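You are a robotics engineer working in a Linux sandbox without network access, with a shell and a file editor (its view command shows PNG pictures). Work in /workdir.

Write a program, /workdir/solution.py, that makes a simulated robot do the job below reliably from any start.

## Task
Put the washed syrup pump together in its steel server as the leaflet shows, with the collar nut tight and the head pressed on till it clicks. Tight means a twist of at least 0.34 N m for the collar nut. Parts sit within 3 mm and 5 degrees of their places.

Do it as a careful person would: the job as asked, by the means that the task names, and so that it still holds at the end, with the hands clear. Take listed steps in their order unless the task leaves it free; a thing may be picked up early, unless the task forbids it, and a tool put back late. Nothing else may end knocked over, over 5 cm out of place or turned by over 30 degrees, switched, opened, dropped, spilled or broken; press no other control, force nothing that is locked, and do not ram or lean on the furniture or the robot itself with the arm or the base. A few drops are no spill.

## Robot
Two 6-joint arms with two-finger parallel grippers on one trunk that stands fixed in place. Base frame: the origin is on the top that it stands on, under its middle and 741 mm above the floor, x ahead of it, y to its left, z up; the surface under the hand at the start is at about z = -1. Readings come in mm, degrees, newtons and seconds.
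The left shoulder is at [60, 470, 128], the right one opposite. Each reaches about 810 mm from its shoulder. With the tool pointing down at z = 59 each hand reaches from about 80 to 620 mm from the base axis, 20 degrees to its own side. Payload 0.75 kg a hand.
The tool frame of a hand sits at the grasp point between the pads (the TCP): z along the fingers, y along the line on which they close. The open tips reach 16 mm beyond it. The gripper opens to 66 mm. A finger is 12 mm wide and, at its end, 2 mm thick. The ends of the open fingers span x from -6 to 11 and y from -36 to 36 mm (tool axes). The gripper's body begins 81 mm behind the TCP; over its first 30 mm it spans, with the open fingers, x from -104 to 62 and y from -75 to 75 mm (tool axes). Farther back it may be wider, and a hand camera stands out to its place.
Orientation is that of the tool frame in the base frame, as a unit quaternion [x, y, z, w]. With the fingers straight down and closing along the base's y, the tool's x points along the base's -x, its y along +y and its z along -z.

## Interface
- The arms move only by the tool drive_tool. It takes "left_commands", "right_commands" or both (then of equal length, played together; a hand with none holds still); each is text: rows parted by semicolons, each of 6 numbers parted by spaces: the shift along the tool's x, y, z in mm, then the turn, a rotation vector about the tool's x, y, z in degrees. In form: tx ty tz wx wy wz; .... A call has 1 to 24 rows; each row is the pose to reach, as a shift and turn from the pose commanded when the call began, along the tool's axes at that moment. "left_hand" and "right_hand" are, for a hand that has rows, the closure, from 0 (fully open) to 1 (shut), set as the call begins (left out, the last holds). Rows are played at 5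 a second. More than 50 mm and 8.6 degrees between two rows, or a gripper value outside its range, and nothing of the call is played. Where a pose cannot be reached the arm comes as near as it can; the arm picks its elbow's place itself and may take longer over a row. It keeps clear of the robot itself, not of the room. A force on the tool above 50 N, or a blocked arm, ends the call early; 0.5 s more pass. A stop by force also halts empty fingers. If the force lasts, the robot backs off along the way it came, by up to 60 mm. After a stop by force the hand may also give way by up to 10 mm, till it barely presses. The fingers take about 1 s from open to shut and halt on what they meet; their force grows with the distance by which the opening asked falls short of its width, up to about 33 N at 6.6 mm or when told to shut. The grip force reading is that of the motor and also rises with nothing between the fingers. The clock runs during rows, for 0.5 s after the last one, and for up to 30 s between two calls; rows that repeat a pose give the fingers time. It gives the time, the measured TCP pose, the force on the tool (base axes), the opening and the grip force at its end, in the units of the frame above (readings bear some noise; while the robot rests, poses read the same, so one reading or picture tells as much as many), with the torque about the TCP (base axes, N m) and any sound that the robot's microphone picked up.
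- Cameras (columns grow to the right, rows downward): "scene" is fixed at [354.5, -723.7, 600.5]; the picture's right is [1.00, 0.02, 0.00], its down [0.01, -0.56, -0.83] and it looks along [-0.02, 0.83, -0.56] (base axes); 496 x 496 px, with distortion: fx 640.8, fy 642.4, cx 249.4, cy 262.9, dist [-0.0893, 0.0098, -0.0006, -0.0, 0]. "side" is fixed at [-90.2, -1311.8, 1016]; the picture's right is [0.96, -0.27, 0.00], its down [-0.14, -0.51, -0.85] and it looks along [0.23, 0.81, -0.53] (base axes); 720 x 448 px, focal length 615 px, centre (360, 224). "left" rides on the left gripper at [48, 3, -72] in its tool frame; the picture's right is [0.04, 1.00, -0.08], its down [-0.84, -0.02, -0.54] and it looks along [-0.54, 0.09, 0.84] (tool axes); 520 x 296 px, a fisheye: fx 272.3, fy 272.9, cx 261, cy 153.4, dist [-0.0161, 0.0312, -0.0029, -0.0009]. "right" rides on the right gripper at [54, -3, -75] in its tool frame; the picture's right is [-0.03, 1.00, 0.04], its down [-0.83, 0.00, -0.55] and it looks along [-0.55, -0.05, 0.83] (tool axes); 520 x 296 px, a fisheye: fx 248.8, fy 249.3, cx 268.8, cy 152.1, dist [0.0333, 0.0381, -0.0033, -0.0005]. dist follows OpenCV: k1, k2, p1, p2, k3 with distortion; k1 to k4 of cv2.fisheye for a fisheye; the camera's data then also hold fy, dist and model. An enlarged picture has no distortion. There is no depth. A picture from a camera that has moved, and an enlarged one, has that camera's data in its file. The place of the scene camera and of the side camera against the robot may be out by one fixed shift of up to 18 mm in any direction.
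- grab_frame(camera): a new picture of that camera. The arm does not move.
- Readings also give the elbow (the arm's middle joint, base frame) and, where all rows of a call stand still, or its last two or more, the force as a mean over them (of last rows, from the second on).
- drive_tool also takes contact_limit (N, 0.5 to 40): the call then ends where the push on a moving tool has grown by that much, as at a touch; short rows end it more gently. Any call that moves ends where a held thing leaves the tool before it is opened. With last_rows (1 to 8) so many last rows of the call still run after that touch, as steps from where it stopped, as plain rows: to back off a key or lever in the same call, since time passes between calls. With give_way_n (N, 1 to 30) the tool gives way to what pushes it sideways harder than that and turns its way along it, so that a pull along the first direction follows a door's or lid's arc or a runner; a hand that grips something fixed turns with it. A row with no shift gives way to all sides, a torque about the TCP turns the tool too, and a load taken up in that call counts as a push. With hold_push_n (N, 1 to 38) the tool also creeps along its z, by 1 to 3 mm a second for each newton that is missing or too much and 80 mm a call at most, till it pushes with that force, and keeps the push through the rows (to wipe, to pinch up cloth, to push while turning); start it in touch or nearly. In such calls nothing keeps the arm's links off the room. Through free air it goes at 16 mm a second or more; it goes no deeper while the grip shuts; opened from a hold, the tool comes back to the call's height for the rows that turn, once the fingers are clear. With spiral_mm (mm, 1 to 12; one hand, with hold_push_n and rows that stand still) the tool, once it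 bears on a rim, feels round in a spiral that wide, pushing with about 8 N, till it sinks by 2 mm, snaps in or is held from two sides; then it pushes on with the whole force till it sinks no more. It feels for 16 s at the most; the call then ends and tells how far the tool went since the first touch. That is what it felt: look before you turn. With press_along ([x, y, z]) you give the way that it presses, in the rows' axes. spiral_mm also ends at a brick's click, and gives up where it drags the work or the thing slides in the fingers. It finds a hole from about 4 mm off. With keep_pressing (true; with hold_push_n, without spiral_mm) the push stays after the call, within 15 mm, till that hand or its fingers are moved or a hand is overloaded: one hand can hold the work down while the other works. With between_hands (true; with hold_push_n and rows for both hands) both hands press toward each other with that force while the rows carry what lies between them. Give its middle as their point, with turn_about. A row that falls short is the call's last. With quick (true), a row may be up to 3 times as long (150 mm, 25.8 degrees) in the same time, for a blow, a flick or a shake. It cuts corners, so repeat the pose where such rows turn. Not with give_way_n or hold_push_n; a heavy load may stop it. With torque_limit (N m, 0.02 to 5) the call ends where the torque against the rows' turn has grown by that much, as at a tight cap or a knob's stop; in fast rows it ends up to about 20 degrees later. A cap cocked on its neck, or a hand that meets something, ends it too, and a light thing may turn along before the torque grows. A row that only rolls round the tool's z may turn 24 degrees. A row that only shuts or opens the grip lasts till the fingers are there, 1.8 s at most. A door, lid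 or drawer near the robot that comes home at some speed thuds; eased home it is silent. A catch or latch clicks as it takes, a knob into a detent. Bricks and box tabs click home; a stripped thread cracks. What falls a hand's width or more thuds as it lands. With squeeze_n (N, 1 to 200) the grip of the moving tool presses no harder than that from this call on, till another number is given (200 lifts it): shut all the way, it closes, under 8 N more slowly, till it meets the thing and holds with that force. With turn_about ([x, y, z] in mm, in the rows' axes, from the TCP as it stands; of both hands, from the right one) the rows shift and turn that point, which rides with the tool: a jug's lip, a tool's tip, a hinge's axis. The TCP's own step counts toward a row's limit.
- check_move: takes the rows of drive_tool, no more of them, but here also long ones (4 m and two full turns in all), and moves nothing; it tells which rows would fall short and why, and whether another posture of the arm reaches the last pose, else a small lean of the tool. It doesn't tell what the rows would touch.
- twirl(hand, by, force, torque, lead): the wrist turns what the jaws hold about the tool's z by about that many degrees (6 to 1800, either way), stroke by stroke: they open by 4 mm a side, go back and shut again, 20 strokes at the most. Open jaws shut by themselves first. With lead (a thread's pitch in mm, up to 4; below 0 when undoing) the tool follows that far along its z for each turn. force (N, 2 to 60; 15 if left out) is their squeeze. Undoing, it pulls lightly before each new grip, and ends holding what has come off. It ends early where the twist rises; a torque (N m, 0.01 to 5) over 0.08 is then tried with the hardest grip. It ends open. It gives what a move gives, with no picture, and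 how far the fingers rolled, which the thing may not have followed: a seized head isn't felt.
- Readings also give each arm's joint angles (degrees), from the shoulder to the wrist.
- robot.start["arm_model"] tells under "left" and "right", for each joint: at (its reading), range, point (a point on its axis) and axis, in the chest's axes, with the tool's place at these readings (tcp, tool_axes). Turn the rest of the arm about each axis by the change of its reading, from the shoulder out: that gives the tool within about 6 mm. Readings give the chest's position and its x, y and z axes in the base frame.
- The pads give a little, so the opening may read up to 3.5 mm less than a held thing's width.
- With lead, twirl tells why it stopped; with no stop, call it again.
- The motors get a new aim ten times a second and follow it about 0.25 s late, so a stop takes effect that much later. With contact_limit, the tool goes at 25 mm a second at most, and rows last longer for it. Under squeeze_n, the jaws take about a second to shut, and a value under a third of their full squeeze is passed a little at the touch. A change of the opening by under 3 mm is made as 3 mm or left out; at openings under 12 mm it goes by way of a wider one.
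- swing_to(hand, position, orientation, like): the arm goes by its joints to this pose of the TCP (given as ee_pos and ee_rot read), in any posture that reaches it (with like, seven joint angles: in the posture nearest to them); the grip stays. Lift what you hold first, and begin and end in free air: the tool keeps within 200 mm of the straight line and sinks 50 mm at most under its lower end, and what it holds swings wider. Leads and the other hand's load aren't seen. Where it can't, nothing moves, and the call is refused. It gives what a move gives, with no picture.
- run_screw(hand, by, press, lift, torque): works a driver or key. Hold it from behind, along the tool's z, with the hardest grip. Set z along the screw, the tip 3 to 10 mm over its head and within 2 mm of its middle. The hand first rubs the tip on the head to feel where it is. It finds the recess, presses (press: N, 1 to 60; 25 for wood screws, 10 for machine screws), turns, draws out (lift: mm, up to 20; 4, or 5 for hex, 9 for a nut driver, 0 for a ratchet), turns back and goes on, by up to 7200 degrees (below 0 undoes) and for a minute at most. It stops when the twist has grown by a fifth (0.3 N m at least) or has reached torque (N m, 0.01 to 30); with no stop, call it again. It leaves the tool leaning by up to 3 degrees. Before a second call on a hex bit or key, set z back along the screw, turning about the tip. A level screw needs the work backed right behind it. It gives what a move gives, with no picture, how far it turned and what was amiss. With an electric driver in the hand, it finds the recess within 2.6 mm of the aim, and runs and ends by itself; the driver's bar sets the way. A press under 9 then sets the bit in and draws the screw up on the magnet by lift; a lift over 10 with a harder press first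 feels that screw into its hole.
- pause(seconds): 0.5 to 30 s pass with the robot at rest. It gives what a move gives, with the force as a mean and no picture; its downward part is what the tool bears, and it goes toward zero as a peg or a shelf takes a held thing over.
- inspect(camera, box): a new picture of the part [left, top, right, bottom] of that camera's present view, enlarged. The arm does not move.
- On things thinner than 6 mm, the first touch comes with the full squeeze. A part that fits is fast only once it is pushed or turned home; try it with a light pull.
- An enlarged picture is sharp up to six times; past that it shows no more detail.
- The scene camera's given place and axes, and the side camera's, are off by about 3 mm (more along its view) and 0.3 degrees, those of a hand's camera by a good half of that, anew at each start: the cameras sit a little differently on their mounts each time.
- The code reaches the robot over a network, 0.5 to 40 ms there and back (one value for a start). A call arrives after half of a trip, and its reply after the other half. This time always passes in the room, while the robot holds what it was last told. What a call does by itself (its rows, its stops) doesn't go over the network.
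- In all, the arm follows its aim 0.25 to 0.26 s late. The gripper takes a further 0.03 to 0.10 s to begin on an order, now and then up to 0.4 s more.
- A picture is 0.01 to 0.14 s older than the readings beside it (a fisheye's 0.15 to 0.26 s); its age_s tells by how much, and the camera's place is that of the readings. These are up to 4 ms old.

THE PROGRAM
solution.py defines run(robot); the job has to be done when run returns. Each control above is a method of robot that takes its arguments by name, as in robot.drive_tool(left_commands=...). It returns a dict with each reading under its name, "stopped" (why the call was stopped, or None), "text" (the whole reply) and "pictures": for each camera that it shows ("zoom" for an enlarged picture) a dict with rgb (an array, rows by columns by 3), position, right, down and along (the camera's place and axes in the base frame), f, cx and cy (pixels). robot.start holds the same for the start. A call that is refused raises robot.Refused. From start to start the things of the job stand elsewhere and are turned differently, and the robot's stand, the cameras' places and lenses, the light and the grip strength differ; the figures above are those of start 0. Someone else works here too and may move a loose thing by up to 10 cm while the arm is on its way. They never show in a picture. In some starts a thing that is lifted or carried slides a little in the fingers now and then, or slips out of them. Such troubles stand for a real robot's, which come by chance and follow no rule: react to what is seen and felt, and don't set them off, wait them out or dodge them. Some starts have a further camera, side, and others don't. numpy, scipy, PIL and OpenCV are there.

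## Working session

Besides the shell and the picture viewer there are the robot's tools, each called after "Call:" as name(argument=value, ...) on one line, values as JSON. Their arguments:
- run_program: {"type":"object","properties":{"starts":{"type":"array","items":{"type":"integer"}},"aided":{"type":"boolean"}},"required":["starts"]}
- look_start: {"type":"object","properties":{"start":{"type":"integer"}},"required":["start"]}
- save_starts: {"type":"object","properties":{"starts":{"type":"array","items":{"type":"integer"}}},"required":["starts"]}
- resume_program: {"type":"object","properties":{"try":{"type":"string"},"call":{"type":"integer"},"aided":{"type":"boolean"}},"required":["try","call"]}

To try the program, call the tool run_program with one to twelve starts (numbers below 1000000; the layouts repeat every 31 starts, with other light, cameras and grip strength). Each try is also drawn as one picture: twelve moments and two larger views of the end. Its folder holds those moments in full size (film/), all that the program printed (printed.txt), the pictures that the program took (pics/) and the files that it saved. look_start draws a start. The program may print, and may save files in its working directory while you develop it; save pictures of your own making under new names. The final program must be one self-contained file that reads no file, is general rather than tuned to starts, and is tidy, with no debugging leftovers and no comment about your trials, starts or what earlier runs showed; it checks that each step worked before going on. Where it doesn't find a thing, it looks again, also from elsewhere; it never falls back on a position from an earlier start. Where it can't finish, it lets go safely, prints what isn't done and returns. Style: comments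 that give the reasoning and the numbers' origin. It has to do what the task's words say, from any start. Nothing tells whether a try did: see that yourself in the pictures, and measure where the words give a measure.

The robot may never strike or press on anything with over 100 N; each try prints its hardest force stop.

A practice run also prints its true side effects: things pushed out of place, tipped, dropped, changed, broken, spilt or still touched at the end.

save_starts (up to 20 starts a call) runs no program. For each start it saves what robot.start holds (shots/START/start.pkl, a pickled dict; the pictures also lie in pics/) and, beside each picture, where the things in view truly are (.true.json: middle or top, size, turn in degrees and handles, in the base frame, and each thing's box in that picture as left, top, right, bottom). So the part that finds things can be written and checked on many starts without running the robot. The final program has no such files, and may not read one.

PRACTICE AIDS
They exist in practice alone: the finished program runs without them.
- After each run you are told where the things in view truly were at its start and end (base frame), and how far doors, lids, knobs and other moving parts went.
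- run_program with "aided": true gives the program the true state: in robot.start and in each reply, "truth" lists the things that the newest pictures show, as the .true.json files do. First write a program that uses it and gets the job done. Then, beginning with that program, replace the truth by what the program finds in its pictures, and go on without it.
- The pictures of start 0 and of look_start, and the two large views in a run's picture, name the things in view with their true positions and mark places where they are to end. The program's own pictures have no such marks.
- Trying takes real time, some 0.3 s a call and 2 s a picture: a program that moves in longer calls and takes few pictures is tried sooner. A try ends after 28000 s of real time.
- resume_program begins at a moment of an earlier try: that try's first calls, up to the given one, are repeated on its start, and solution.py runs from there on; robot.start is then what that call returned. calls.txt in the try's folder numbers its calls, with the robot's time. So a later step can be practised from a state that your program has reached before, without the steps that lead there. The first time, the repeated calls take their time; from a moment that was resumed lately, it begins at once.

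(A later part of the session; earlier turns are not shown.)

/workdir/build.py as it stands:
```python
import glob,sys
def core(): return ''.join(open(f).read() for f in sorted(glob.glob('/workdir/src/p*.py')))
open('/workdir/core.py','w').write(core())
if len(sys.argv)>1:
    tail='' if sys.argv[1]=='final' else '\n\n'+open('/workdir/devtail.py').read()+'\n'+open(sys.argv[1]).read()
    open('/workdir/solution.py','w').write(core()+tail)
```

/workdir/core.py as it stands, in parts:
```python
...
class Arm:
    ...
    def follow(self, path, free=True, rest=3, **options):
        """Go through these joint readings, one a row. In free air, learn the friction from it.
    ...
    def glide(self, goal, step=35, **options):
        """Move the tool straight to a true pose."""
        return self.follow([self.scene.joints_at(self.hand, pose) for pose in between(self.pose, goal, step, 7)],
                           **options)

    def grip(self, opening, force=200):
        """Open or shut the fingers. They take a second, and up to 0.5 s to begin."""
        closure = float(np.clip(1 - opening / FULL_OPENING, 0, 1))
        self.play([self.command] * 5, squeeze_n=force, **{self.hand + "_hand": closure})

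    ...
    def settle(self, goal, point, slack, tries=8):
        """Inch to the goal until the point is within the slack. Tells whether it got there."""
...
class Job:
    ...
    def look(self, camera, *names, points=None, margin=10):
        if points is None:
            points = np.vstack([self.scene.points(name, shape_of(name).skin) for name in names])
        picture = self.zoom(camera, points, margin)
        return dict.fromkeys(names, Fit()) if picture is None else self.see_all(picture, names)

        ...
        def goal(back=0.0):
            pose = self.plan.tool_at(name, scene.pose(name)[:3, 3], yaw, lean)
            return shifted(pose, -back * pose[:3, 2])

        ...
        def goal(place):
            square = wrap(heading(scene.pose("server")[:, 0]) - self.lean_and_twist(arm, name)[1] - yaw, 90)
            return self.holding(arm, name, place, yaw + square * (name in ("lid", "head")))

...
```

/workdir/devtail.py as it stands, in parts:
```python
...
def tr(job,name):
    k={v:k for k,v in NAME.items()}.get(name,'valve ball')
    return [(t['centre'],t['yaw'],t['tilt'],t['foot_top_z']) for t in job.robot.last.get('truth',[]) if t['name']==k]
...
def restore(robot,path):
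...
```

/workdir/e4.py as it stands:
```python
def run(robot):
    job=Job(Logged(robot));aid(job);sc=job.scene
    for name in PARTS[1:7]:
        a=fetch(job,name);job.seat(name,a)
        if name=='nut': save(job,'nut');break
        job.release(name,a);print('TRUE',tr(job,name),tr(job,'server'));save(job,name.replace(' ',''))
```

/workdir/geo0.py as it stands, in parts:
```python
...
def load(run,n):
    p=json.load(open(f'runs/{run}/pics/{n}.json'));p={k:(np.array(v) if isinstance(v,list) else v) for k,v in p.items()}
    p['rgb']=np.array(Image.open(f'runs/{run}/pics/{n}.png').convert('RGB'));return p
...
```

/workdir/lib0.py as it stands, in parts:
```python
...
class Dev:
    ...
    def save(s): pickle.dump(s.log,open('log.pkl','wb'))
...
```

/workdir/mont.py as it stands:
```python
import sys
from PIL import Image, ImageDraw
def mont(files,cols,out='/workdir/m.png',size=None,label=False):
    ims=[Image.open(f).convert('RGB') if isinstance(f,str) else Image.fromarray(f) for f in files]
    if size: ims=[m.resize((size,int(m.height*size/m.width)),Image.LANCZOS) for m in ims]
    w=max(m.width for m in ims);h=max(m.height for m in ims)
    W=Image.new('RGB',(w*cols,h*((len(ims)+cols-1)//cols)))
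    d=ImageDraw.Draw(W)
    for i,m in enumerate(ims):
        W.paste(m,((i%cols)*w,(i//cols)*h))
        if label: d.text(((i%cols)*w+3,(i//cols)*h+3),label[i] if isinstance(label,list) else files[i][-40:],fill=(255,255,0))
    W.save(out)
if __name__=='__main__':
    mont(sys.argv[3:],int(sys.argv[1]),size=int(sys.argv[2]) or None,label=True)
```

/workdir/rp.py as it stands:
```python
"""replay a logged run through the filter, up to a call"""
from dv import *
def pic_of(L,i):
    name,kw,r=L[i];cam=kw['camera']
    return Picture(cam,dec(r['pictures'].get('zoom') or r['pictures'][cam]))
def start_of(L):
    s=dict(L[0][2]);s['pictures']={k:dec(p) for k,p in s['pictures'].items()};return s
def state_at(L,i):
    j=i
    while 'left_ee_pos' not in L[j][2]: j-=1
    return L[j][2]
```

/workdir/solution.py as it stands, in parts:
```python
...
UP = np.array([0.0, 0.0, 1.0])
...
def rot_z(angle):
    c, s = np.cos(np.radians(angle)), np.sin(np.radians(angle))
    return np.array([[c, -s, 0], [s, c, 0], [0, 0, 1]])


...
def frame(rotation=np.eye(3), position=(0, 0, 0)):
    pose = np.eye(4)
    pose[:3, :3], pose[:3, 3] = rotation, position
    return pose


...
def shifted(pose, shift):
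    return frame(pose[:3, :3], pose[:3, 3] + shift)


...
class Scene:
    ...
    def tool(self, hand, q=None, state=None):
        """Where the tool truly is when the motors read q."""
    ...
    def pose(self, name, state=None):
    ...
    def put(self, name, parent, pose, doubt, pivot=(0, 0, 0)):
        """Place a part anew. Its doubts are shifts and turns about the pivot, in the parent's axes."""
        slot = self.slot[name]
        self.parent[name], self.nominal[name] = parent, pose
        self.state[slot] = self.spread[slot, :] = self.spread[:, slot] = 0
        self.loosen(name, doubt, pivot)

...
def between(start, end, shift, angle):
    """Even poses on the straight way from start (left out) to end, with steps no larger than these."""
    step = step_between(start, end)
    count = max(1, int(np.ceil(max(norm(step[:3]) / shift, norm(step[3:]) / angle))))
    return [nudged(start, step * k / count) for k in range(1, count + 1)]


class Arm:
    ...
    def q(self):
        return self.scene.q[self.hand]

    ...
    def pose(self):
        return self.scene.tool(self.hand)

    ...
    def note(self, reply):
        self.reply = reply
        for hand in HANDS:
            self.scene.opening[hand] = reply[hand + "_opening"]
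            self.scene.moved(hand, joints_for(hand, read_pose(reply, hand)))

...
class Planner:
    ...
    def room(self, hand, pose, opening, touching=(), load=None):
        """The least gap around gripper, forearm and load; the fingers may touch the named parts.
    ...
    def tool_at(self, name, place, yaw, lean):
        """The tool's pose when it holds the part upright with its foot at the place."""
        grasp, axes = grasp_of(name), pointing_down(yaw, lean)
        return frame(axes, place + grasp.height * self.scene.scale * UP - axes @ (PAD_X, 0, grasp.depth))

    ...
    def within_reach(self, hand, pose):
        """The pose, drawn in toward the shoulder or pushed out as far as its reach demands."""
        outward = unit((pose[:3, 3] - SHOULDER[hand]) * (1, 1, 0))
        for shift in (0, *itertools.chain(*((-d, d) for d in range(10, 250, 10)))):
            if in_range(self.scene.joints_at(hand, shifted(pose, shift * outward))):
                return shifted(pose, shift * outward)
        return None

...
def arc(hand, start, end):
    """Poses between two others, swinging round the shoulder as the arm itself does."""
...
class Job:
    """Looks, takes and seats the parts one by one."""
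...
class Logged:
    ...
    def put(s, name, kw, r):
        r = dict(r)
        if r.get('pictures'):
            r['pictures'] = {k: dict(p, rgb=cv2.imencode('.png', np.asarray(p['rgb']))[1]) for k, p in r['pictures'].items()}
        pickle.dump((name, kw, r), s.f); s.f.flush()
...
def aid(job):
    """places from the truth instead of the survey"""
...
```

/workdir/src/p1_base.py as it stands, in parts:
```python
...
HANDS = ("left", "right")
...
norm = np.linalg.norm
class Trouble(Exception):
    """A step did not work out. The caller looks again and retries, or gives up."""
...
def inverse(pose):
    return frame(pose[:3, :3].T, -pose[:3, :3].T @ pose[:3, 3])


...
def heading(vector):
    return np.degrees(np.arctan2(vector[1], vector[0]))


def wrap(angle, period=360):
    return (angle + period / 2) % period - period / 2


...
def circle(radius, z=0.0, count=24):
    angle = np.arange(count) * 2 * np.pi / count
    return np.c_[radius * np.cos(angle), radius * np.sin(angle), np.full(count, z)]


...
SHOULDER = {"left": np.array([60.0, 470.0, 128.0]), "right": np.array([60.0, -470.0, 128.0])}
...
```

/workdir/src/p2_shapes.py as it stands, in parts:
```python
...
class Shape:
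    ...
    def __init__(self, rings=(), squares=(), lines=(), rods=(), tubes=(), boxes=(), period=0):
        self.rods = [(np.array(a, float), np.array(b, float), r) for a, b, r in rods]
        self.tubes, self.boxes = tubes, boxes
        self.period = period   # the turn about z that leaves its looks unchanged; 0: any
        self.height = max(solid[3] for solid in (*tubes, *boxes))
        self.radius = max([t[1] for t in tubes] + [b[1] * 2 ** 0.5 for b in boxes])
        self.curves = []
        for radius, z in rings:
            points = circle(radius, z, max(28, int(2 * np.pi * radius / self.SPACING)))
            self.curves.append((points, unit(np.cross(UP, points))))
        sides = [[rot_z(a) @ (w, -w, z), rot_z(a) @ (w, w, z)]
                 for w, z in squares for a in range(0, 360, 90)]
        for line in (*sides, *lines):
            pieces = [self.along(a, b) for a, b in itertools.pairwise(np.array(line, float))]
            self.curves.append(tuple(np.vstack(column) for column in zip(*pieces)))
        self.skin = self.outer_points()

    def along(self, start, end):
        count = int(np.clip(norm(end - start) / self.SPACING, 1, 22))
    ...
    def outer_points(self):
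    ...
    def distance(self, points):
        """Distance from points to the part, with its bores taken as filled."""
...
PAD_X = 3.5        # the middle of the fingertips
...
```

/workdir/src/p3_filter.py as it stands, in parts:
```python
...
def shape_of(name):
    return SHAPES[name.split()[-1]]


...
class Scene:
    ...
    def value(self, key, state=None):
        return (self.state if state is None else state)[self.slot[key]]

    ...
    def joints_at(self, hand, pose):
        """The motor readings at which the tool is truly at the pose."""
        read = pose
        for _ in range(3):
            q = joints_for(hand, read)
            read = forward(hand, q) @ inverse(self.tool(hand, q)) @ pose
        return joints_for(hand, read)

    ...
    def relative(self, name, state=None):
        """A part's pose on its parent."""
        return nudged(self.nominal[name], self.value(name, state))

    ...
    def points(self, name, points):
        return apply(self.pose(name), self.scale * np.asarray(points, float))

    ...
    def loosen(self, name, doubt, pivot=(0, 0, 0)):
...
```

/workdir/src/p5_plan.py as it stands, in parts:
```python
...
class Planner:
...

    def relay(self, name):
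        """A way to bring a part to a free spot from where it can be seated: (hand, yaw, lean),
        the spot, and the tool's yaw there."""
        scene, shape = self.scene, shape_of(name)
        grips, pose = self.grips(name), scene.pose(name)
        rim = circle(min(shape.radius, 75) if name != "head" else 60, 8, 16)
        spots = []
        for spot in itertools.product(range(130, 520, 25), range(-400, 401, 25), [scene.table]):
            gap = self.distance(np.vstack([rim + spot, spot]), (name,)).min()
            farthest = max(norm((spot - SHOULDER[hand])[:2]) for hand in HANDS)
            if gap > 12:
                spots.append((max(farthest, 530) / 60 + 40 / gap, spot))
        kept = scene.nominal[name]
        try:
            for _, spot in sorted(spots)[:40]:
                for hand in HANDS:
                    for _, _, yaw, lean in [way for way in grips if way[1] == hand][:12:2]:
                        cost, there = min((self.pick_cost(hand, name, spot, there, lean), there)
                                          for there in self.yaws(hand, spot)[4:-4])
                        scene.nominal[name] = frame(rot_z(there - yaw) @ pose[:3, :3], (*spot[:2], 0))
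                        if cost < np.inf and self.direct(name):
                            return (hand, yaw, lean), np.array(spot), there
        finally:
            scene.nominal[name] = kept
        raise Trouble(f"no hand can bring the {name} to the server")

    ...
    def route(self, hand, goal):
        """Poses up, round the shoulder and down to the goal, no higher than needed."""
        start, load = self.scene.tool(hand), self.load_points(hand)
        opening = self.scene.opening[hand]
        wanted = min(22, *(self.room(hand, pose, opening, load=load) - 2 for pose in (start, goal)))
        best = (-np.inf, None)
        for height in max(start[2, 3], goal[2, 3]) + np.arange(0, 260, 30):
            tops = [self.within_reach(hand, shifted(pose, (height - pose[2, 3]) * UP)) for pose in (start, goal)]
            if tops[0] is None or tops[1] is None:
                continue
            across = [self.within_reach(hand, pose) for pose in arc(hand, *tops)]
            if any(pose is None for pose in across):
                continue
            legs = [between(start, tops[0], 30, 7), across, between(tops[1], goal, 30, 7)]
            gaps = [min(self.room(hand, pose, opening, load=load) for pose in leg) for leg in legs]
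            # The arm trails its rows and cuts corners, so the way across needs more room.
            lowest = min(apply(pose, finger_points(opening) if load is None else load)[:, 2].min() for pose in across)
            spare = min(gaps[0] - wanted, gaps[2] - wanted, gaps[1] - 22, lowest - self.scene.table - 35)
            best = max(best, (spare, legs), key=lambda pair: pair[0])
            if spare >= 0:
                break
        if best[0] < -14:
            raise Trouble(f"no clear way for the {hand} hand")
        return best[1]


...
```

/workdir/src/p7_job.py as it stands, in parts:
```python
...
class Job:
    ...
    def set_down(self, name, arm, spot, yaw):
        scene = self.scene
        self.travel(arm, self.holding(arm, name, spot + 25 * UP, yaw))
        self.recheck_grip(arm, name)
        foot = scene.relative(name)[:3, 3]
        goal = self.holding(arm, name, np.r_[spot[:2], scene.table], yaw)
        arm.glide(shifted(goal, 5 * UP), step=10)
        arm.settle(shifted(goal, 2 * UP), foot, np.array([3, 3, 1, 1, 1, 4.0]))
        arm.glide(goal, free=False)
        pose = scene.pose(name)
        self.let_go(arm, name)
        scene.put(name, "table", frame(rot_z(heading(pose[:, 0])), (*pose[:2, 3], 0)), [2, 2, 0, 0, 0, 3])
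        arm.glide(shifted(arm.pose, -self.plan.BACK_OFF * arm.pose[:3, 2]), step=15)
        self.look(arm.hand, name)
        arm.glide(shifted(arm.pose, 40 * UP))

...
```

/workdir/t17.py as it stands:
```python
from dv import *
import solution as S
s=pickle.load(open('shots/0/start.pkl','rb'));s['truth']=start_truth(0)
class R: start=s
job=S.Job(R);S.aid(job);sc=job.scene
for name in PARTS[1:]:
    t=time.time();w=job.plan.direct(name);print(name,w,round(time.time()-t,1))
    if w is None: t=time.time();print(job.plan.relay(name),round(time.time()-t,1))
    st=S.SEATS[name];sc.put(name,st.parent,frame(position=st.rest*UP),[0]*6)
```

```bash
cd /workdir && ls runs && ls -la runs/015_start0 runs/013_start0 runs/007_start0 runs/006_start0 | grep -v jpg | head -50; ls shots/3 shots/3/pics; du -sh runs shots
```

```text
002_start0
003_start0
004_start0
005_start0
006_start0
006_start10
006_start3
007_start0
008_start0
009_start0
010_start0
011_start0
012_start0
013_start0
014_start0
015_start0
runs/006_start0:
total 38912
drwxr-xr-x  2 agent agent     4096 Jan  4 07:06 .
drwxr-xr-x 18 agent agent     4096 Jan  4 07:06 ..
-rw-r--r--  1 agent agent     4357 Jan  1  1970 calls.txt
-rw-r--r--  1 agent agent  1207615 Jan  1  1970 film.png
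-rw-r--r--  1 agent agent 38614590 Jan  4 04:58 log.pkl
-rw-r--r--  1 agent agent        0 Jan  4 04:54 printed.txt
-rw-r--r--  1 agent agent     1643 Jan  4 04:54 solution.py

runs/007_start0:
total 35948
drwxr-xr-x  2 agent agent     4096 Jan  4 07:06 .
drwxr-xr-x 18 agent agent     4096 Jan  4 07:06 ..
-rw-r--r--  1 agent agent     2422 Jan  1  1970 calls.txt
-rw-r--r--  1 agent agent  1201696 Jan  1  1970 film.png
-rw-r--r--  1 agent agent 35583057 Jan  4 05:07 log.pkl
-rw-r--r--  1 agent agent       80 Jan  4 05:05 printed.txt
-rw-r--r--  1 agent agent     2292 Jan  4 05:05 solution.py

runs/013_start0:
total 12440
drwxr-xr-x  2 agent agent     4096 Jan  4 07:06 .
drwxr-xr-x 18 agent agent     4096 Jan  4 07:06 ..
-rw-r--r--  1 agent agent     4286 Jan  1  1970 calls.txt
-rw-r--r--  1 agent agent  1195577 Jan  1  1970 film.png
-rw-r--r--  1 agent agent 10242005 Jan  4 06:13 log.pkl
-rw-r--r--  1 agent agent     4215 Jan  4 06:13 printed.txt
-rw-r--r--  1 agent agent    64075 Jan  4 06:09 solution.py

runs/015_start0:
total 6012
drwxr-xr-x  2 agent agent    4096 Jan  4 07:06 .
drwxr-xr-x 18 agent agent    4096 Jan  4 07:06 ..
-rw-r--r--  1 agent agent     878 Jan  1  1970 calls.txt
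-rw-r--r--  1 agent agent 1150149 Jan  1  1970 film.png
-rw-r--r--  1 agent agent 4585125 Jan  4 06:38 log.pkl
-rw-r--r--  1 agent agent    1396 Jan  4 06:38 printed.txt
-rw-r--r--  1 agent agent   72704 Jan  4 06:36 solution.py
shots/3:
pics
start.pkl

shots/3/pics:
000_left.json
000_left.png
000_left.true.json
000_right.json
000_right.png
000_right.true.json
000_scene.json
000_scene.png
000_scene.true.json
000_side.json
000_side.png
000_side.true.json
234M	runs
77M	shots
```

```bash
cd /workdir && ls runs/006_start10 runs/006_start3 runs/008_start0; cat > t18.py <<'E'
from rp import *
import solution as S
L=load('015');s=start_of(L)
class R: start=s
job=S.Job(R);S.aid(job);sc=job.scene;pl=job.plan
job.arms['left'].note(state_at(L,len(L)-1))
sc.put('lid','table',frame(rot_z(107),(131,174,0)),[0]*6)
p=pl.tool_at('lid',sc.pose('lid')[:3,3],83.7,20);above=shifted(p,-75*p[:3,2]);g=pl.within_reach('right',shifted(above,(135-above[2,3])*UP))
print(above[:3,3],g[:3,3],sc.tool('right')[:3,3],pl.room('right',g,61),pl.room('right',sc.tool('right'),61))
start=sc.tool('right')
for height in max(start[2,3],g[2,3])+np.arange(0,260,30):
    tops=[pl.within_reach('right',shifted(q,(height-q[2,3])*UP)) for q in(start,g)]
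    print(height,[None if t is None else t[:3,3] for t in tops])
    if any(t is None for t in tops): continue
    ac=[pl.within_reach('right',q) for q in S.arc('right',*tops)]
    print([None if q is None else round(pl.room('right',q,61)) for q in ac],[round(pl.room('right',q,61)) for q in between(tops[1],g,30,7)])
E
python3 t18.py
```

```text
runs/006_start10:
calls.txt
film.png
log.pkl
printed.txt
solution.py

runs/006_start3:
calls.txt
film.png
log.pkl
printed.txt
solution.py

runs/008_start0:
calls.txt
film.png
log.pkl
printed.txt
solution.py
[128.21 148.71  96.82] [128.21 148.71 135.  ] [ 280.3 -569.8  298.5] 22.0 22.0
298.4999999997834 [array([ 280.3, -569.8,  298.5]), array([119.44,  69.19, 298.5 ])]
[22, 22, 22, 22, 22, 22, 22, 22, 22, 22, 22, 22, 22, 22, 22, 22, 22, 22, 22, 22, 22, 22, 22, 22, 22, 22, 22, 22, 22, 22, 22, 22, 22, 11, -9] [-2, 7, 17, 22, 22, 22, 22]
328.4999999997834 [array([ 280.3, -569.8,  328.5]), array([117.25,  49.32, 328.5 ])]
[22, 22, 22, 22, 22, 22, 22, 22, 22, 22, 22, 22, 22, 22, 22, 22, 22, 22, 22, 22, 22, 22, 22, 22, 22, 22, 22, 22, 22, 22, 22, 22, 7, -18] [-13, -6, 3, 13, 22, 22, 22, 22]
358.4999999997834 [array([ 280.3, -569.8,  358.5]), array([113.96,  19.5 , 358.5 ])]
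[22, 22, 22, 22, 22, 22, 22, 22, 22, 22, 22, 22, 22, 22, 22, 22, 22, 22, 22, 22, 22, 22, 22, 22, 22, 22, 22, 22, 22, 22, 8, -19] [-19, -18, -13, -4, 7, 19, 22, 22, 22]
388.4999999997834 [array([ 280.3, -569.8,  388.5]), array([110.68, -10.32, 388.5 ])]
[22, 22, 22, 22, 22, 22, 22, 22, 22, 22, 22, 22, 22, 22, 22, 22, 22, 22, 22, 22, 22, 22, 22, 22, 22, 22, 22, 11, -19] [-19, -19, -19, -17, -9, 2, 15, 22, 22, 22]
418.4999999997834 [array([ 280.3, -569.8,  418.5]), array([107.39, -40.14, 418.5 ])]
[22, 22, 22, 22, 22, 22, 22, 22, 22, 22, 22, 22, 22, 22, 22, 22, 22, 22, 22, 22, 22, 22, 22, 22, 22, 20, -5] [-14, -19, -19, -19, -19, -17, -9, 2, 15, 22, 22, 22]
448.4999999997834 [None, array([101.91, -89.84, 448.5 ])]
478.4999999997834 [None, None]
508.4999999997834 [None, None]
538.4999999997834 [None, None]
```

```bash
cd /workdir && python3 - <<'E'
s=open('src/p5_plan.py').read()
s=s.replace('''        for height in max(start[2, 3], goal[2, 3]) + np.arange(0, 260, 30):
            tops = [self.within_reach(hand, shifted(pose, (height - pose[2, 3]) * UP)) for pose in (start, goal)]
''','''        for height in np.arange(min(start[2, 3], goal[2, 3]), 430, 25):
            tops = [self.within_reach(hand, shifted(pose, max(0, height - pose[2, 3]) * UP)) for pose in (start, goal)]
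''')
s=s.replace("range(130, 520, 25)","range(175, 520, 25)")
open('src/p5_plan.py','w').write(s)
E
python3 build.py e4.py
```

```text
(no output)
```

Call:
run_program(starts=[0], aided=true)

```text
start 0: the program crashed; ended at 118 s after 70 calls; force stops 1, the hardest at 50 N; side effects: none; picture: runs/016_start0/film.png
truly, at the start (base frame, mm): syrup server middle [210.0, -220.0, 48.0], turned 171.0 degrees; server lid middle [376.0, 213.0, 14.0], turned 129.0 degrees; pump cylinder middle [425.0, -15.0, 49.0], turned 98.0 degrees; valve ball middle [278.0, 126.0, 6.0], turned 143.0 degrees; pump spring middle [514.0, 163.0, 21.0], turned 98.0 degrees; pump plunger middle [325.0, 95.0, 50.0], turned 1.0 degrees; portion ring middle [374.0, -103.0, 6.0], turned -32.0 degrees; valve ball middle [211.0, -37.0, 6.0], turned 92.0 degrees; collar nut middle [409.0, -187.0, 10.0], turned -19.0 degrees; pump head middle [151.0, 29.0, 14.0], turned -66.0 degrees; ball rest middle [291.0, -3.0, 3.0], turned -94.0 degrees; leaflet middle [652.0, 49.0, 123.0], turned -87.0 degrees; scrap tray middle [334.0, -402.0, 9.0], turned -107.0 degrees; letter tile middle [293.0, 342.0, 6.0], turned -58.0 degrees; letter tile middle [206.0, 345.0, 6.0], turned -100.0 degrees; letter tile middle [385.0, 403.0, 6.0], turned 25.0 degrees
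truly, at the end (base frame, mm): syrup server middle [210.0, -220.0, 48.0], turned 171.0 degrees; server lid middle [184.0, -3.0, 29.0], turned 94.0 degrees; pump cylinder middle [425.0, -15.0, 49.0], turned 98.0 degrees; valve ball middle [278.0, 126.0, 6.0], turned 143.0 degrees; pump spring middle [514.0, 163.0, 21.0], turned 98.0 degrees; pump plunger middle [325.0, 95.0, 50.0], turned 1.0 degrees; portion ring middle [374.0, -103.0, 6.0], turned -32.0 degrees; valve ball middle [213.0, -28.0, 6.0], turned 76.0 degrees; collar nut middle [409.0, -187.0, 10.0], turned -19.0 degrees; pump head middle [157.0, 34.0, 14.0], turned -72.0 degrees; ball rest middle [291.0, -3.0, 3.0], turned -94.0 degrees; letter tile middle [342.0, 465.0, 6.0], turned -128.0 degrees; letter board middle [338.0, 704.0, 8.0], turned -87.0 degrees; letter tile middle [204.0, 481.0, 6.0], turned -95.0 degrees; letter tile middle [416.0, 483.0, 6.0], turned -83.0 degrees; letter tile middle [222.0, 407.0, 6.0], turned -1.0 degrees
lid relay ('left', np.float64(-39.121152336356566), 10) [175.   0.  -4.] -76.2509510165807
  #6 l lid:69/2.3 plu:85/0.6 cyl:81/2.6 spr:51/1.8 inl:78/0.5
  #8 l lid:84/1.9 spr:46/2.2
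lid gripped 41.9 33.1 [-0.82  0.21  0.49  0.82  0.75  0.21]
  #21 l lid:82/0.6 spr:59/0.7
  #25 l lid:88/2.1 ser:96/1.2
  #38 l lid:29/3.8! hea:8/0.8! out:52/1.3
lid way ('right', np.float64(90.87878845788802), 10)
  #47 r lid:55/1.9 hea:25/2.7! cyl:75/4.0 out:0/0.0!
  #49 r lid:45/3.9! hea:8/0.9! out:0/0.0!
TROUBLE the lid is not where it was
REFOUND outlet ball [213. -28.   6.]
lid way ('right', np.float64(120.11455658721005), 10)
  #56 r lid:39/1.4! plu:55/4.1 hea:21/0.8! inl:16/0.3! out:0/0.0!
  #58 r lid:32/1.6! hea:11/1.8! out:22/3.9!
TROUBLE the lid is not where it was
lid way ('right', np.float64(120.11111671900852), 10)
  #65 r lid:43/2.2! plu:72/6.0! hea:20/1.6! inl:45/4.7 out:0/0.0!
  #67 r lid:30/1.5! hea:9/2.8! out:16/4.4!
TROUBLE the lid is not where it was
Traceback (most recent call last):
  File "solution.py", line 1466, in run
    a=fetch(job,name);job.seat(name,a)
                      ~~~~~~~~^^^^^^^^
  File "solution.py", line 1294, in seat
    cost, yaw = plan.place_yaw(arm.hand, name, *self.lean_and_twist(arm, name))
                               ^^^^^^^^
AttributeError: 'NoneType' object has no attribute 'hand'
```

```bash
cd /workdir && python3 - <<'E'
s=open('src/p5_plan.py').read()
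a=s.index("        rim = circle(min(shape.radius");b=s.index("        kept = scene.nominal[name]")
s=s[:a]+s[b:]
s=s.replace("for _, spot in sorted(spots)[:40]:","for spot in self.free_spots(name)[:40]:")
s=s.replace("scene, shape = self.scene, shape_of(name)\n        grips, pose","scene = self.scene\n        grips, pose")
s=s.replace("return (hand, yaw, lean), np.array(spot), there","return (hand, yaw, lean), spot, there")
s=s.replace('''    def relay(self, name):''','''    def free_spots(self, name):
        """Places on the table with room for a part at any yaw, those handiest for both arms first."""
        grid = np.stack(np.meshgrid(np.arange(60, 640, 4), np.arange(-520, 520, 4), self.scene.table), -1)[:, :, 0]
        gaps = np.min([self.distance(grid.reshape(-1, 3) + height * UP, (name,)) for height in (5, 20)], axis=0)
        room = 4 * cv2.distanceTransform(np.uint8(gaps.reshape(grid.shape[:2]) > 3), cv2.DIST_L2, 5)
        spots, spare = grid[::4, ::4].reshape(-1, 3), room[::4, ::4].ravel() - shape_of(name).radius
        farthest = np.max([norm((spots - SHOULDER[hand])[:, :2], axis=1) for hand in HANDS], axis=0)
        cost = np.maximum(farthest, 530) / 60 + 40 / np.maximum(spare, 1) + np.maximum(200 - spots[:, 0], 0) / 60
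        usable = (spare > 6) & (spots[:, 0] > 125)
        return spots[usable][np.argsort(cost[usable])]

    def relay(self, name):''')
open('src/p5_plan.py','w').write(s)
s=open('src/p2_shapes.py').read()
s=s.replace("        self.radius = max([t[1] for t in tubes] + [b[1] * 2 ** 0.5 for b in boxes])\n","")
s=s.replace("        self.skin = self.outer_points()\n","        self.skin = self.outer_points()\n        self.radius = norm(self.skin[:, :2], axis=1).max()\n")
open('src/p2_shapes.py','w').write(s)
s=open('src/p7_job.py').read()
s=s.replace('''        arm.glide(shifted(goal, 5 * UP), step=10)
''','''        if arm.glide(shifted(goal, 5 * UP), step=10, contact_limit=12):
            raise Trouble(f"something is in the way of the {name}")
''')
open('src/p7_job.py','w').write(s)
E
python3 build.py e4.py; python3 t17.py 2>&1 | grep -A1 None
```

```text
lid None 2.1
(('left', np.float64(-39.121152336356566), 10), array([156., 184.,  -4.]), np.float64(-71.44493441486804)) 3.8
--
spring None 1.4
(('left', np.float64(-49.067008005576916), 20), array([396.,   8.,  -4.]), np.float64(-23.9726266148964)) 4.4
```

Call:
run_program(starts=[0], aided=true)

```text
start 0: the program ran to its end; ended at 432 s after 306 calls; force stops 0; side effects: pump nut is still touched; picture: runs/017_start0/film.png
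truly, at the start (base frame, mm): syrup server middle [210.0, -220.0, 48.0], turned 171.0 degrees; server lid middle [376.0, 213.0, 14.0], turned 129.0 degrees; pump cylinder middle [425.0, -15.0, 49.0], turned 98.0 degrees; valve ball middle [278.0, 126.0, 6.0], turned 143.0 degrees; pump spring middle [514.0, 163.0, 21.0], turned 98.0 degrees; pump plunger middle [325.0, 95.0, 50.0], turned 1.0 degrees; portion ring middle [374.0, -103.0, 6.0], turned -32.0 degrees; valve ball middle [211.0, -37.0, 6.0], turned 92.0 degrees; collar nut middle [409.0, -187.0, 10.0], turned -19.0 degrees; pump head middle [151.0, 29.0, 14.0], turned -66.0 degrees; ball rest middle [291.0, -3.0, 3.0], turned -94.0 degrees; leaflet middle [652.0, 49.0, 123.0], turned -87.0 degrees; scrap tray middle [334.0, -402.0, 9.0], turned -107.0 degrees; letter tile middle [293.0, 342.0, 6.0], turned -58.0 degrees; letter tile middle [206.0, 345.0, 6.0], turned -100.0 degrees; letter tile middle [385.0, 403.0, 6.0], turned 25.0 degrees
truly, at the end (base frame, mm): syrup server middle [210.0, -220.0, 48.0], turned 171.0 degrees; server lid middle [210.0, -220.0, 104.0], turned 81.0 degrees; pump cylinder middle [210.0, -220.0, 78.0], turned 109.0 degrees; pump spring middle [210.0, -219.0, 61.0], turned 132.0 degrees; pump plunger middle [210.0, -220.0, 140.0], turned -5.0 degrees; portion ring middle [374.0, -103.0, 6.0], turned -32.0 degrees; valve ball middle [211.0, -37.0, 6.0], turned 92.0 degrees; collar nut middle [209.0, -220.0, 132.0], turned 1.0 degrees; pump head middle [151.0, 29.0, 14.0], turned -66.0 degrees; scrap tray middle [334.0, -402.0, 9.0], turned -107.0 degrees; ball rest middle [291.0, -3.0, 3.0], turned -94.0 degrees; letter tile middle [204.0, 481.0, 6.0], turned -95.0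 degrees; letter tile middle [342.0, 465.0, 6.0], turned -128.0 degrees; letter board middle [338.0, 704.0, 8.0], turned -87.0 degrees; letter tile middle [416.0, 483.0, 6.0], turned -83.0 degrees; letter tile middle [222.0, 407.0, 6.0], turned -1.0 degrees
/1.1
  #238 r plu:87/2.4
plunger gripped 16.8 18.4 [ 0.44  1.76 -0.38  0.12 -0.52 -0.39]
  #245 r plu:92/0.5
  #249 r plu:90/0.1 rin:87/0.9 hea:98/0.6 cyl:90/0.9 nut:100/0.8 lid:49/1.1 ser:95/1.8 out:58/0.2
  #250 r cyl:47/0.3 hea:84/0.3 plu:70/0.8 nut:96/0.5 rin:82/0.6 ser:92/0.3 lid:60/0.8 out:45/0.1
  #251 r plu:89/0.1 cyl:94/0.7 hea:91/0.6 rin:89/0.3 nut:99/0.2 lid:56/0.7 ser:95/1.0 spr:60/0.8 out:58/0.0
  #254 r plu:90/0.6 cyl:96/0.3 hea:90/1.0 rin:88/1.0 lid:57/1.8 nut:100/0.1 ser:96/1.5 out:61/0.1
  #255 s plu:60/4.9 cyl:83/0.6 hea:77/1.2 lid:67/1.1 ser:100/0.2 out:72/0.1
  #259 r plu:89/0.6 cyl:95/1.1 hea:93/1.8 rin:88/1.4 lid:55/1.4 nut:100/0.9 ser:96/1.7 out:59/0.1
  #260 s plu:63/3.5 cyl:84/0.4 hea:78/0.8 lid:65/1.0 ser:100/0.3 out:73/0.1
plunger above [ 0.08 -0.31 -0.64 -0.31  0.5  -1.08]
plunger down 5 [-0.48 -0.2   3.01  0.3  -0.34  0.47] [1.3, 2.4, 4.5] None
plunger down 25 [ 1.14  1.89  3.35  0.78 -0.54  0.28] [0.0, -1.5, 8.2] None
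plunger down 42 [ 1.39  2.34  3.57  0.75 -0.5  -0.12] [2.1, 1.5, 8.7] None
  #264 r cyl:96/0.3 plu:71/0.2 rin:85/0.7 lid:81/1.4 hea:98/0.8 nut:97/0.7 ser:100/0.3 out:69/0.0
  #268 r plu:77/2.3 hea:82/0.8 nut:98/0.6 rin:81/0.7 cyl:69/1.1 lid:87/2.7 ser:91/1.5 out:47/0.4
  #269 r plu:85/2.7 rin:89/2.9 cyl:97/3.7 lid:56/0.9 ser:96/0.5 out:62/0.4
plunger rests [-0.12  0.24  5.69  1.23  1.03  0.  ]
TRUE [([210.0, -219.0, 140.0], -5.0, 1, [89.0, 192.0])] [([210.0, -220.0, 48.0], 171.0, 0, [-1.0, 97.0])]
CK plunger call 269
nut way ('right', np.float64(39.11902919124954), 0)
  #273 r nut:96/1.3 rin:83/1.4
  #275 r nut:88/0.5
nut gripped 53.5 33.0 [-0.25 -0.28  0.02 -0.2   0.42  0.21]
  #281 r nut:88/0.3
  #285 r nut:94/0.1
  #286 r plu:77/2.1 nut:89/1.0 cyl:70/2.5 ser:85/1.5 lid:48/2.0
  #287 r plu:85/4.5 nut:93/0.4 cyl:95/1.8 lid:63/2.1 ser:97/2.0
  #290 r nut:92/0.2 plu:82/0.3 rin:82/0.9 lid:64/1.3 cyl:76/1.7
  #291 s nut:57/2.2 plu:75/1.1 hea:13/0.2! cyl:84/0.6 out:72/0.0
  #299 r nut:92/0.3 plu:82/0.4 rin:71/0.8 lid:60/2.3 cyl:76/1.9
  #300 s nut:55/1.8 plu:84/0.6 hea:3/0.0! cyl:84/0.5 out:75/0.1
nut above [ 0.22 -0.09  1.   -0.29 -0.21  0.22]
nut down 5 [-0.08  0.04  0.76  0.03 -0.27  0.28] [0.5, -0.2, 2.3] None
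nut down 25 [-0.6  -0.28  1.2   0.14 -0.18  0.15] [1.0, -0.1, 1.5] None
nut down 45 [-0.06  0.73  1.53  0.11 -0.05 -0.24] [1.1, -0.3, 1.8] None
nut down 52 [-0.22  0.4   0.72  0.21  0.03  0.32] [0.5, 0.4, 1.5] None
  #306 r nut:85/0.3 plu:87/1.0 rin:84/0.3 lid:100/3.5 ser:100/1.9 out:60/0.6
CK nut call 306
```

```bash
cd /workdir && grep -v '^  #' runs/017_start0/printed.txt | sed 's/np.float64//g' | cut -c1-150 | head -52; cd runs/017_start0; python3 ../../mont.py 4 400 v0254.jpg v0255.jpg v0264.jpg v0269.jpg v0287.jpg v0299.jpg v0300.jpg v0306.jpg
```

```text
lid relay ('left', (-39.121152336356566), 10) [156. 184.  -4.] -71.44493441486804
lid gripped 41.9 33.1 [-0.03 -0.18 -0.35 -1.08 -1.82 -0.08]
lid way ('right', (81.76045211205145), 26)
lid gripped 41.9 32.7 [-0.47 -1.11  0.72  0.52 -0.24 -0.09]
lid above [-0.19  0.26  0.19 -0.02  0.25  0.31]
lid down 6 [-0.    0.72  1.65  0.26  0.09 -0.18] [1.1, 0.5, 1.3] None
lid rests [-0.17  0.69  0.64  0.47  0.89  0.12]
TRUE [([210.0, -220.0, 104.0], 82.0, 0, [89.0, 119.0])] [([210.0, -220.0, 48.0], 171.0, 0, [-1.0, 97.0])]
CK lid call 75
cylinder way ('right', (51.263109013267794), 15)
cylinder gripped 40.9 21.7 [ 0.34 -0.32 -1.94 -0.2  -0.35 -0.26]
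cylinder above [ 0.11 -0.17  0.29 -0.29  0.06 -0.07]
cylinder down 5 [ 0.42  0.14 -0.59 -0.   -0.16 -0.11] [2.0, 3.3, 1.3] None
cylinder down 25 [ 0.08 -0.16 -0.62 -0.23  0.01 -0.04] [-0.6, 0.5, 2.8] None
cylinder down 45 [ 0.55  0.03  0.14 -0.13  0.11  0.  ] [-0.6, -0.5, 2.2] None
cylinder down 65 [ 0.09 -0.72 -0.37 -0.25 -0.07  0.11] [0.1, 0.2, 1.4] None
cylinder down 88 [ 0.33 -0.36  0.92  0.02  0.02  0.02] [-0.5, -0.5, 6.3] None
cylinder rests [ 0.07  0.26 -0.8   0.34  0.09 -0.  ]
TRUE [([210.0, -220.0, 78.0], 106.0, 0, [28.0, 128.0])] [([210.0, -220.0, 48.0], 171.0, 0, [-1.0, 97.0])]
CK cylinder call 118
inlet ball way ('right', (24.872253071418314), 20)
inlet ball gripped 11.6 13.4 [ 2.92 -1.61  0.57  0.68  0.24  0.28]
inlet ball above [-0.05 -0.06  0.28  0.15 -0.09  0.73]
inlet ball down 6 [ 0.75 -0.26  0.41  0.17 -0.13  0.11] [0.6, 0.5, 1.5] None
inlet ball rests [0. 0. 0. 0. 0. 0.]
TRUE [([210.0, -219.0, 90.0], 134.0, 65, [79.0, 100.0]), ([211.0, -37.0, 6.0], 92.0, 0, [-1.0, 12.0])] [([210.0, -220.0, 48.0], 171.0, 0, [-1.0, 97.0]
CK inletball call 168
spring relay ('left', (-49.0068539771912), 20) [396.     8.    -3.55] -23.9726266148964
spring gripped 24.1 10.0 [-0.05 -0.98 -1.74 -0.09  0.32 -0.33]
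spring way ('right', (54.656501929236086), 15)
spring gripped 24.1 9.6 [ 0.62  0.96  1.26 -0.13 -0.08  0.23]
spring above [-0.43  0.2   0.19 -0.11  0.12 -0.33]
spring down 5 [ 1.14  0.15  0.71 -0.19 -0.07  0.05] [-0.2, -0.2, 2.5] None
spring down 24 [0.59 0.49 2.19 0.04 0.06 0.09] [-0.5, 0.0, 2.6] None
spring rests [ 0.08 -0.07  2.04  0.07  0.34  0.01]
TRUE [([211.0, -219.0, 61.0], 132.0, 0, [40.0, 83.0])] [([210.0, -220.0, 48.0], 171.0, 0, [-1.0, 97.0])]
CK spring call 232
plunger way ('right', (64.9114314720316), 20)
plunger gripped 16.8 18.4 [ 0.44  1.76 -0.38  0.12 -0.52 -0.39]
plunger above [ 0.08 -0.31 -0.64 -0.31  0.5  -1.08]
plunger down 5 [-0.48 -0.2   3.01  0.3  -0.34  0.47] [1.3, 2.4, 4.5] None
plunger down 25 [ 1.14  1.89  3.35  0.78 -0.54  0.28] [0.0, -1.5, 8.2] None
plunger down 42 [ 1.39  2.34  3.57  0.75 -0.5  -0.12] [2.1, 1.5, 8.7] None
plunger rests [-0.12  0.24  5.69  1.23  1.03  0.  ]
TRUE [([210.0, -219.0, 140.0], -5.0, 1, [89.0, 192.0])] [([210.0, -220.0, 48.0], 171.0, 0, [-1.0, 97.0])]
CK plunger call 269
nut way ('right', (39.11902919124954), 0)
nut gripped 53.5 33.0 [-0.25 -0.28  0.02 -0.2   0.42  0.21]
nut above [ 0.22 -0.09  1.   -0.29 -0.21  0.22]
nut down 5 [-0.08  0.04  0.76  0.03 -0.27  0.28] [0.5, -0.2, 2.3] None
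nut down 25 [-0.6  -0.28  1.2   0.14 -0.18  0.15] [1.0, -0.1, 1.5] None
nut down 45 [-0.06  0.73  1.53  0.11 -0.05 -0.24] [1.1, -0.3, 1.8] None
```

View /workdir/m.png

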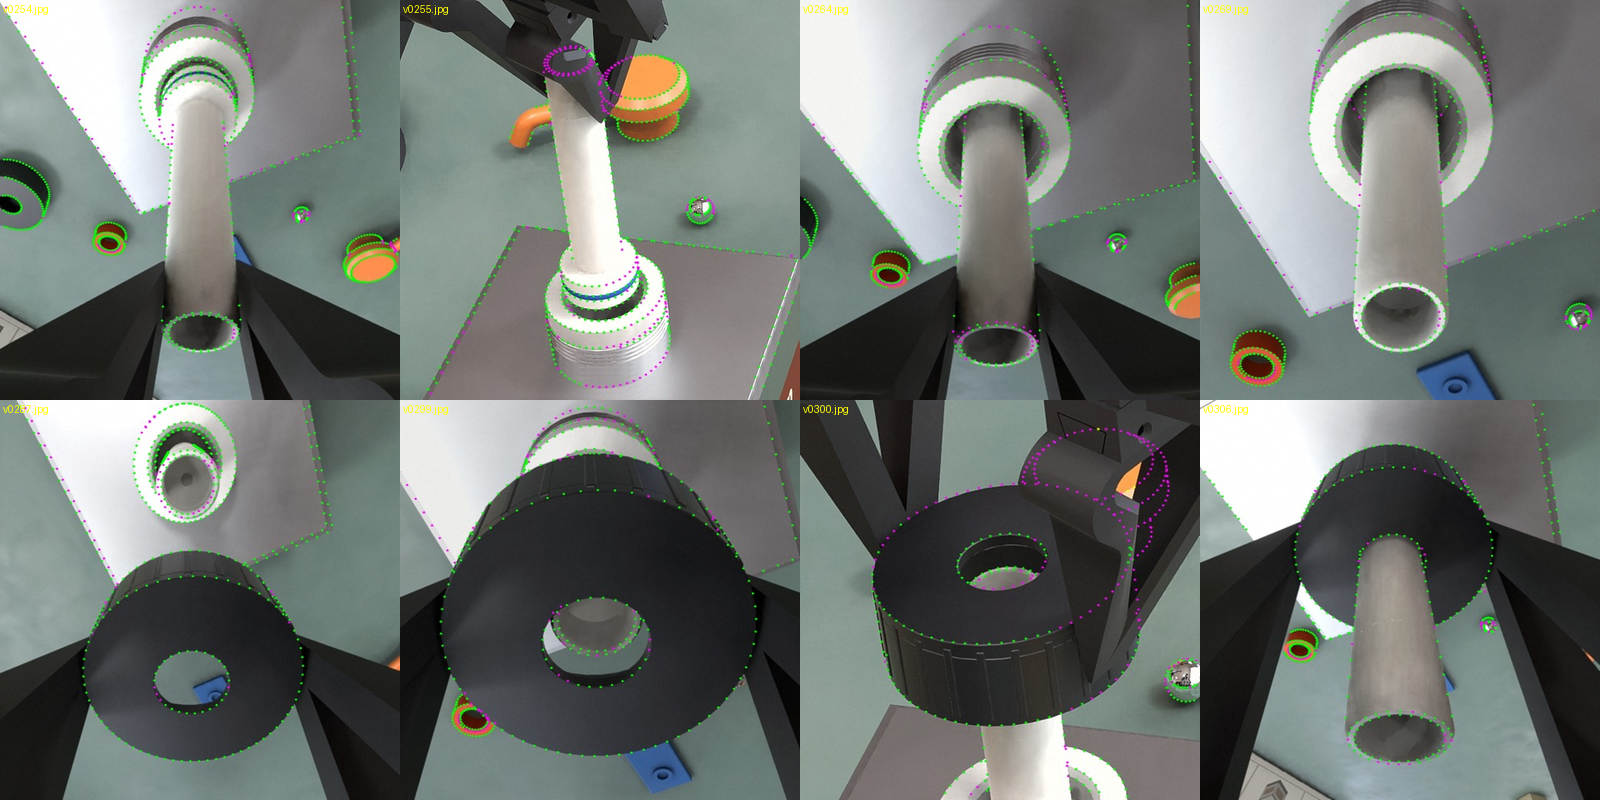

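```bash
cd /workdir
cat > e5.py <<'E'
def run(robot):
    job=restore(robot,'017*/ck_nut.pkl');sc=job.scene;a=job.arms['right'];pl=job.plan;h='right'
    def show(tag):
        job.robot.grab_frame(camera='scene')
        print(tag,'F',a.reply[h+'_force'],'M',a.reply[h+'_moment'][2],'nut',tr(job,'nut'),'srv',[t[:2] for t in tr(job,'server')],'pl',[t[3][0] for t in tr(job,'plunger')],(a.reply['stopped'] or '')[:60],[l for l in a.reply['text'].split('\n') if 'sound' in l.lower()])
    yaw=heading(-a.pose[:3,0]);print(yaw,a.q,sc.value((h,'tip')))
    a.glide(shifted(a.pose,-7*UP),step=1,free=False,contact_limit=4);show('touch')
    z=(inverse(sc.pose('lid'))@sc.pose('nut'))[2,3];print('foot',z)
    def swing(by,dz,**kw):
        c=frame(position=sc.points('lid',(0,0,30)));p=a.pose;n=int(abs(by)/8)+1
        return a.follow([sc.joints_at(h,c@frame(rot_z(by*k/n),dz*k/n*UP)@inverse(c)@p) for k in range(1,n+1)],**kw)
    swing(-90,-1.0,free=False,torque_limit=0.2);show('turn')
    for i in range(9):
        a.grip(66);show('open')
        if i==0: sc.put('nut','lid',frame(position=z*UP),[.3,.3,1,1,1,0])
        else: sc.loosen('nut',[0,0,1,.2,.2,0])
        sc.loosen('server',[1,1,0,0,0,3])
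        swing(wrap(yaw+90-heading(-a.pose[:3,0])-90)+90,0)
        job.look(h,'nut',margin=40);print('foot',sc.relative('nut')[:3,3])
        g=pl.tool_at('nut',sc.pose('nut')[:3,3],yaw+90,0)
        a.settle(g,(PAD_X,0,9),np.array([.7,.7,1.5,1,1,5]));a.grip(0)
        st=swing(-180,-1.3,free=False,torque_limit=0.2);show('turn')
        if st: break
    save(job,'snug')
E
python3 build.py e5.py
```

```text
(no output)
```

Call:
resume_program(try="017_start0", call=306, aided=true)

```text
start 0: the program ran to its end; ended at 558 s after 74 calls; force stops 0; side effects: pump nut is still touched; picture: runs/018_start0/film.png
truly, at the start (base frame, mm): syrup server middle [210.0, -220.0, 48.0], turned 171.0 degrees; server lid middle [376.0, 213.0, 14.0], turned 129.0 degrees; pump cylinder middle [425.0, -15.0, 49.0], turned 98.0 degrees; valve ball middle [278.0, 126.0, 6.0], turned 143.0 degrees; pump spring middle [514.0, 163.0, 21.0], turned 98.0 degrees; pump plunger middle [325.0, 95.0, 50.0], turned 1.0 degrees; portion ring middle [374.0, -103.0, 6.0], turned -32.0 degrees; valve ball middle [211.0, -37.0, 6.0], turned 92.0 degrees; collar nut middle [409.0, -187.0, 10.0], turned -19.0 degrees; pump head middle [151.0, 29.0, 14.0], turned -66.0 degrees; ball rest middle [291.0, -3.0, 3.0], turned -94.0 degrees; leaflet middle [652.0, 49.0, 123.0], turned -87.0 degrees; scrap tray middle [334.0, -402.0, 9.0], turned -107.0 degrees; letter tile middle [293.0, 342.0, 6.0], turned -58.0 degrees; letter tile middle [206.0, 345.0, 6.0], turned -100.0 degrees; letter tile middle [385.0, 403.0, 6.0], turned 25.0 degrees
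truly, at the end (base frame, mm): syrup server middle [210.0, -220.0, 48.0], turned 168.0 degrees; server lid middle [210.0, -220.0, 104.0], turned 78.0 degrees; pump cylinder middle [209.0, -221.0, 78.0], turned 106.0 degrees; valve ball middle [209.0, -221.0, 40.0], turned -55.0 degrees; pump spring middle [210.0, -220.0, 61.0], turned 129.0 degrees; pump plunger middle [210.0, -220.0, 140.0], turned -8.0 degrees; portion ring middle [374.0, -103.0, 6.0], turned -32.0 degrees; valve ball middle [211.0, -37.0, 6.0], turned 92.0 degrees; collar nut middle [210.0, -220.0, 121.0], turned 27.0 degrees; pump head middle [151.0, 29.0, 14.0], turned -66.0 degrees; scrap tray middle [334.0, -402.0, 9.0], turned -107.0 degrees; ball rest middle [291.0, -3.0, 3.0], turned -94.0 degrees; letter tile middle [204.0, 481.0, 6.0], turned -95.0 degrees; letter tile middle [342.0, 465.0, 6.0], turned -128.0 degrees; letter board middle [338.0, 704.0, 8.0], turned -87.0 degrees; letter tile middle [416.0, 483.0, 6.0], turned -83.0 degrees
 [117.0, 140.0])] srv [([210.0, -220.0, 48.0], 171.0)] pl [89.0] stopped in row 7 (right hand): the force on the tool changed []
foot 26.795542356985052
turn F [2.1, 4.5, 1.3] M 0.01 nut [([209.0, -221.0, 130.0], -89.0, 0, [118.0, 142.0])] srv [([210.0, -220.0, 48.0], 171.0)] pl [89.0]  []
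open F [-0.3, -0.7, 0.2] M -0.01 nut [([210.0, -220.0, 126.0], -88.0, 0, [115.0, 137.0])] srv [([210.0, -220.0, 48.0], 171.0)] pl [89.0]  []
  #9 r nut:73/2.2 lid:97/2.2 ser:67/1.8 plu:15/0.4!
foot [-0.26 -0.13 24.29]
turn F [0.6, 3.3, 0.0] M 0.08 nut [([211.0, -219.0, 125.0], 92.0, 0, [114.0, 136.0])] srv [([210.0, -220.0, 48.0], 171.0)] pl [89.0]  []
open F [1.4, 3.1, 1.0] M 0.03 nut [([211.0, -220.0, 125.0], 92.0, 0, [114.0, 136.0])] srv [([210.0, -220.0, 48.0], 171.0)] pl [89.0]  []
  #20 r nut:80/1.2 lid:100/3.2 ser:19/1.4! plu:20/0.6!
foot [-0.38 -0.28 23.92]
turn F [1.4, 4.4, 0.2] M 0.06 nut [([210.0, -221.0, 124.0], -88.0, 0, [113.0, 136.0])] srv [([210.0, -220.0, 48.0], 171.0)] pl [90.0]  []
open F [-0.4, -0.1, -1.1] M -0.03 nut [([210.0, -221.0, 124.0], -88.0, 0, [113.0, 135.0])] srv [([210.0, -220.0, 48.0], 171.0)] pl [89.0]  []
  #31 r nut:85/2.0 lid:94/3.1 ser:46/1.5 plu:28/0.7!
foot [-0.45 -0.34 21.38]
turn F [3.9, 2.9, 1.6] M 0.04 nut [([210.0, -220.0, 123.0], 92.0, 1, [112.0, 135.0])] srv [([210.0, -220.0, 48.0], 171.0)] pl [90.0]  []
open F [-1.5, -0.3, -0.4] M -0.02 nut [([210.0, -220.0, 123.0], 92.0, 0, [112.0, 134.0])] srv [([210.0, -220.0, 48.0], 171.0)] pl [89.0]  []
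  #45 r nut:84/0.7 lid:93/1.8 plu:12/0.1! ser:4/0.6!
foot [-0.48 -0.37 21.41]
turn F [0.9, 0.3, 1.2] M 0.03 nut [([209.0, -219.0, 122.0], -88.0, 0, [111.0, 133.0])] srv [([210.0, -220.0, 48.0], 171.0)] pl [89.0]  []
open F [1.9, 2.4, 0.7] M 0.01 nut [([209.0, -219.0, 122.0], -88.0, 0, [111.0, 133.0])] srv [([210.0, -220.0, 48.0], 171.0)] pl [89.0]  []
  #55 r nut:80/1.1 lid:100/1.3 plu:17/0.8! ser:7/0.8!
foot [-0.47 -0.34 20.72]
turn F [3.5, 1.8, 0.5] M 0.03 nut [([209.0, -220.0, 121.0], 92.0, 0, [110.0, 132.0])] srv [([210.0, -220.0, 48.0], 171.0)] pl [89.0]  []
open F [3.1, 3.2, 0.6] M 0.05 nut [([209.0, -220.0, 121.0], 92.0, 0, [110.0, 132.0])] srv [([210.0, -220.0, 48.0], 171.0)] pl [89.0]  []
  #66 r nut:85/1.5 lid:97/0.9 plu:16/0.7! ser:0/0.8!
foot [-0.47 -0.33 19.52]
turn F [-2.9, -3.2, 3.0] M -0.32 nut [([210.0, -220.0, 121.0], 27.0, 0, [109.0, 132.0])] srv [([210.0, -220.0, 48.0], 168.0)] pl [89.0] stopped in row 11 (right hand): the torque grew by the amoun []
CK snug call 74
```

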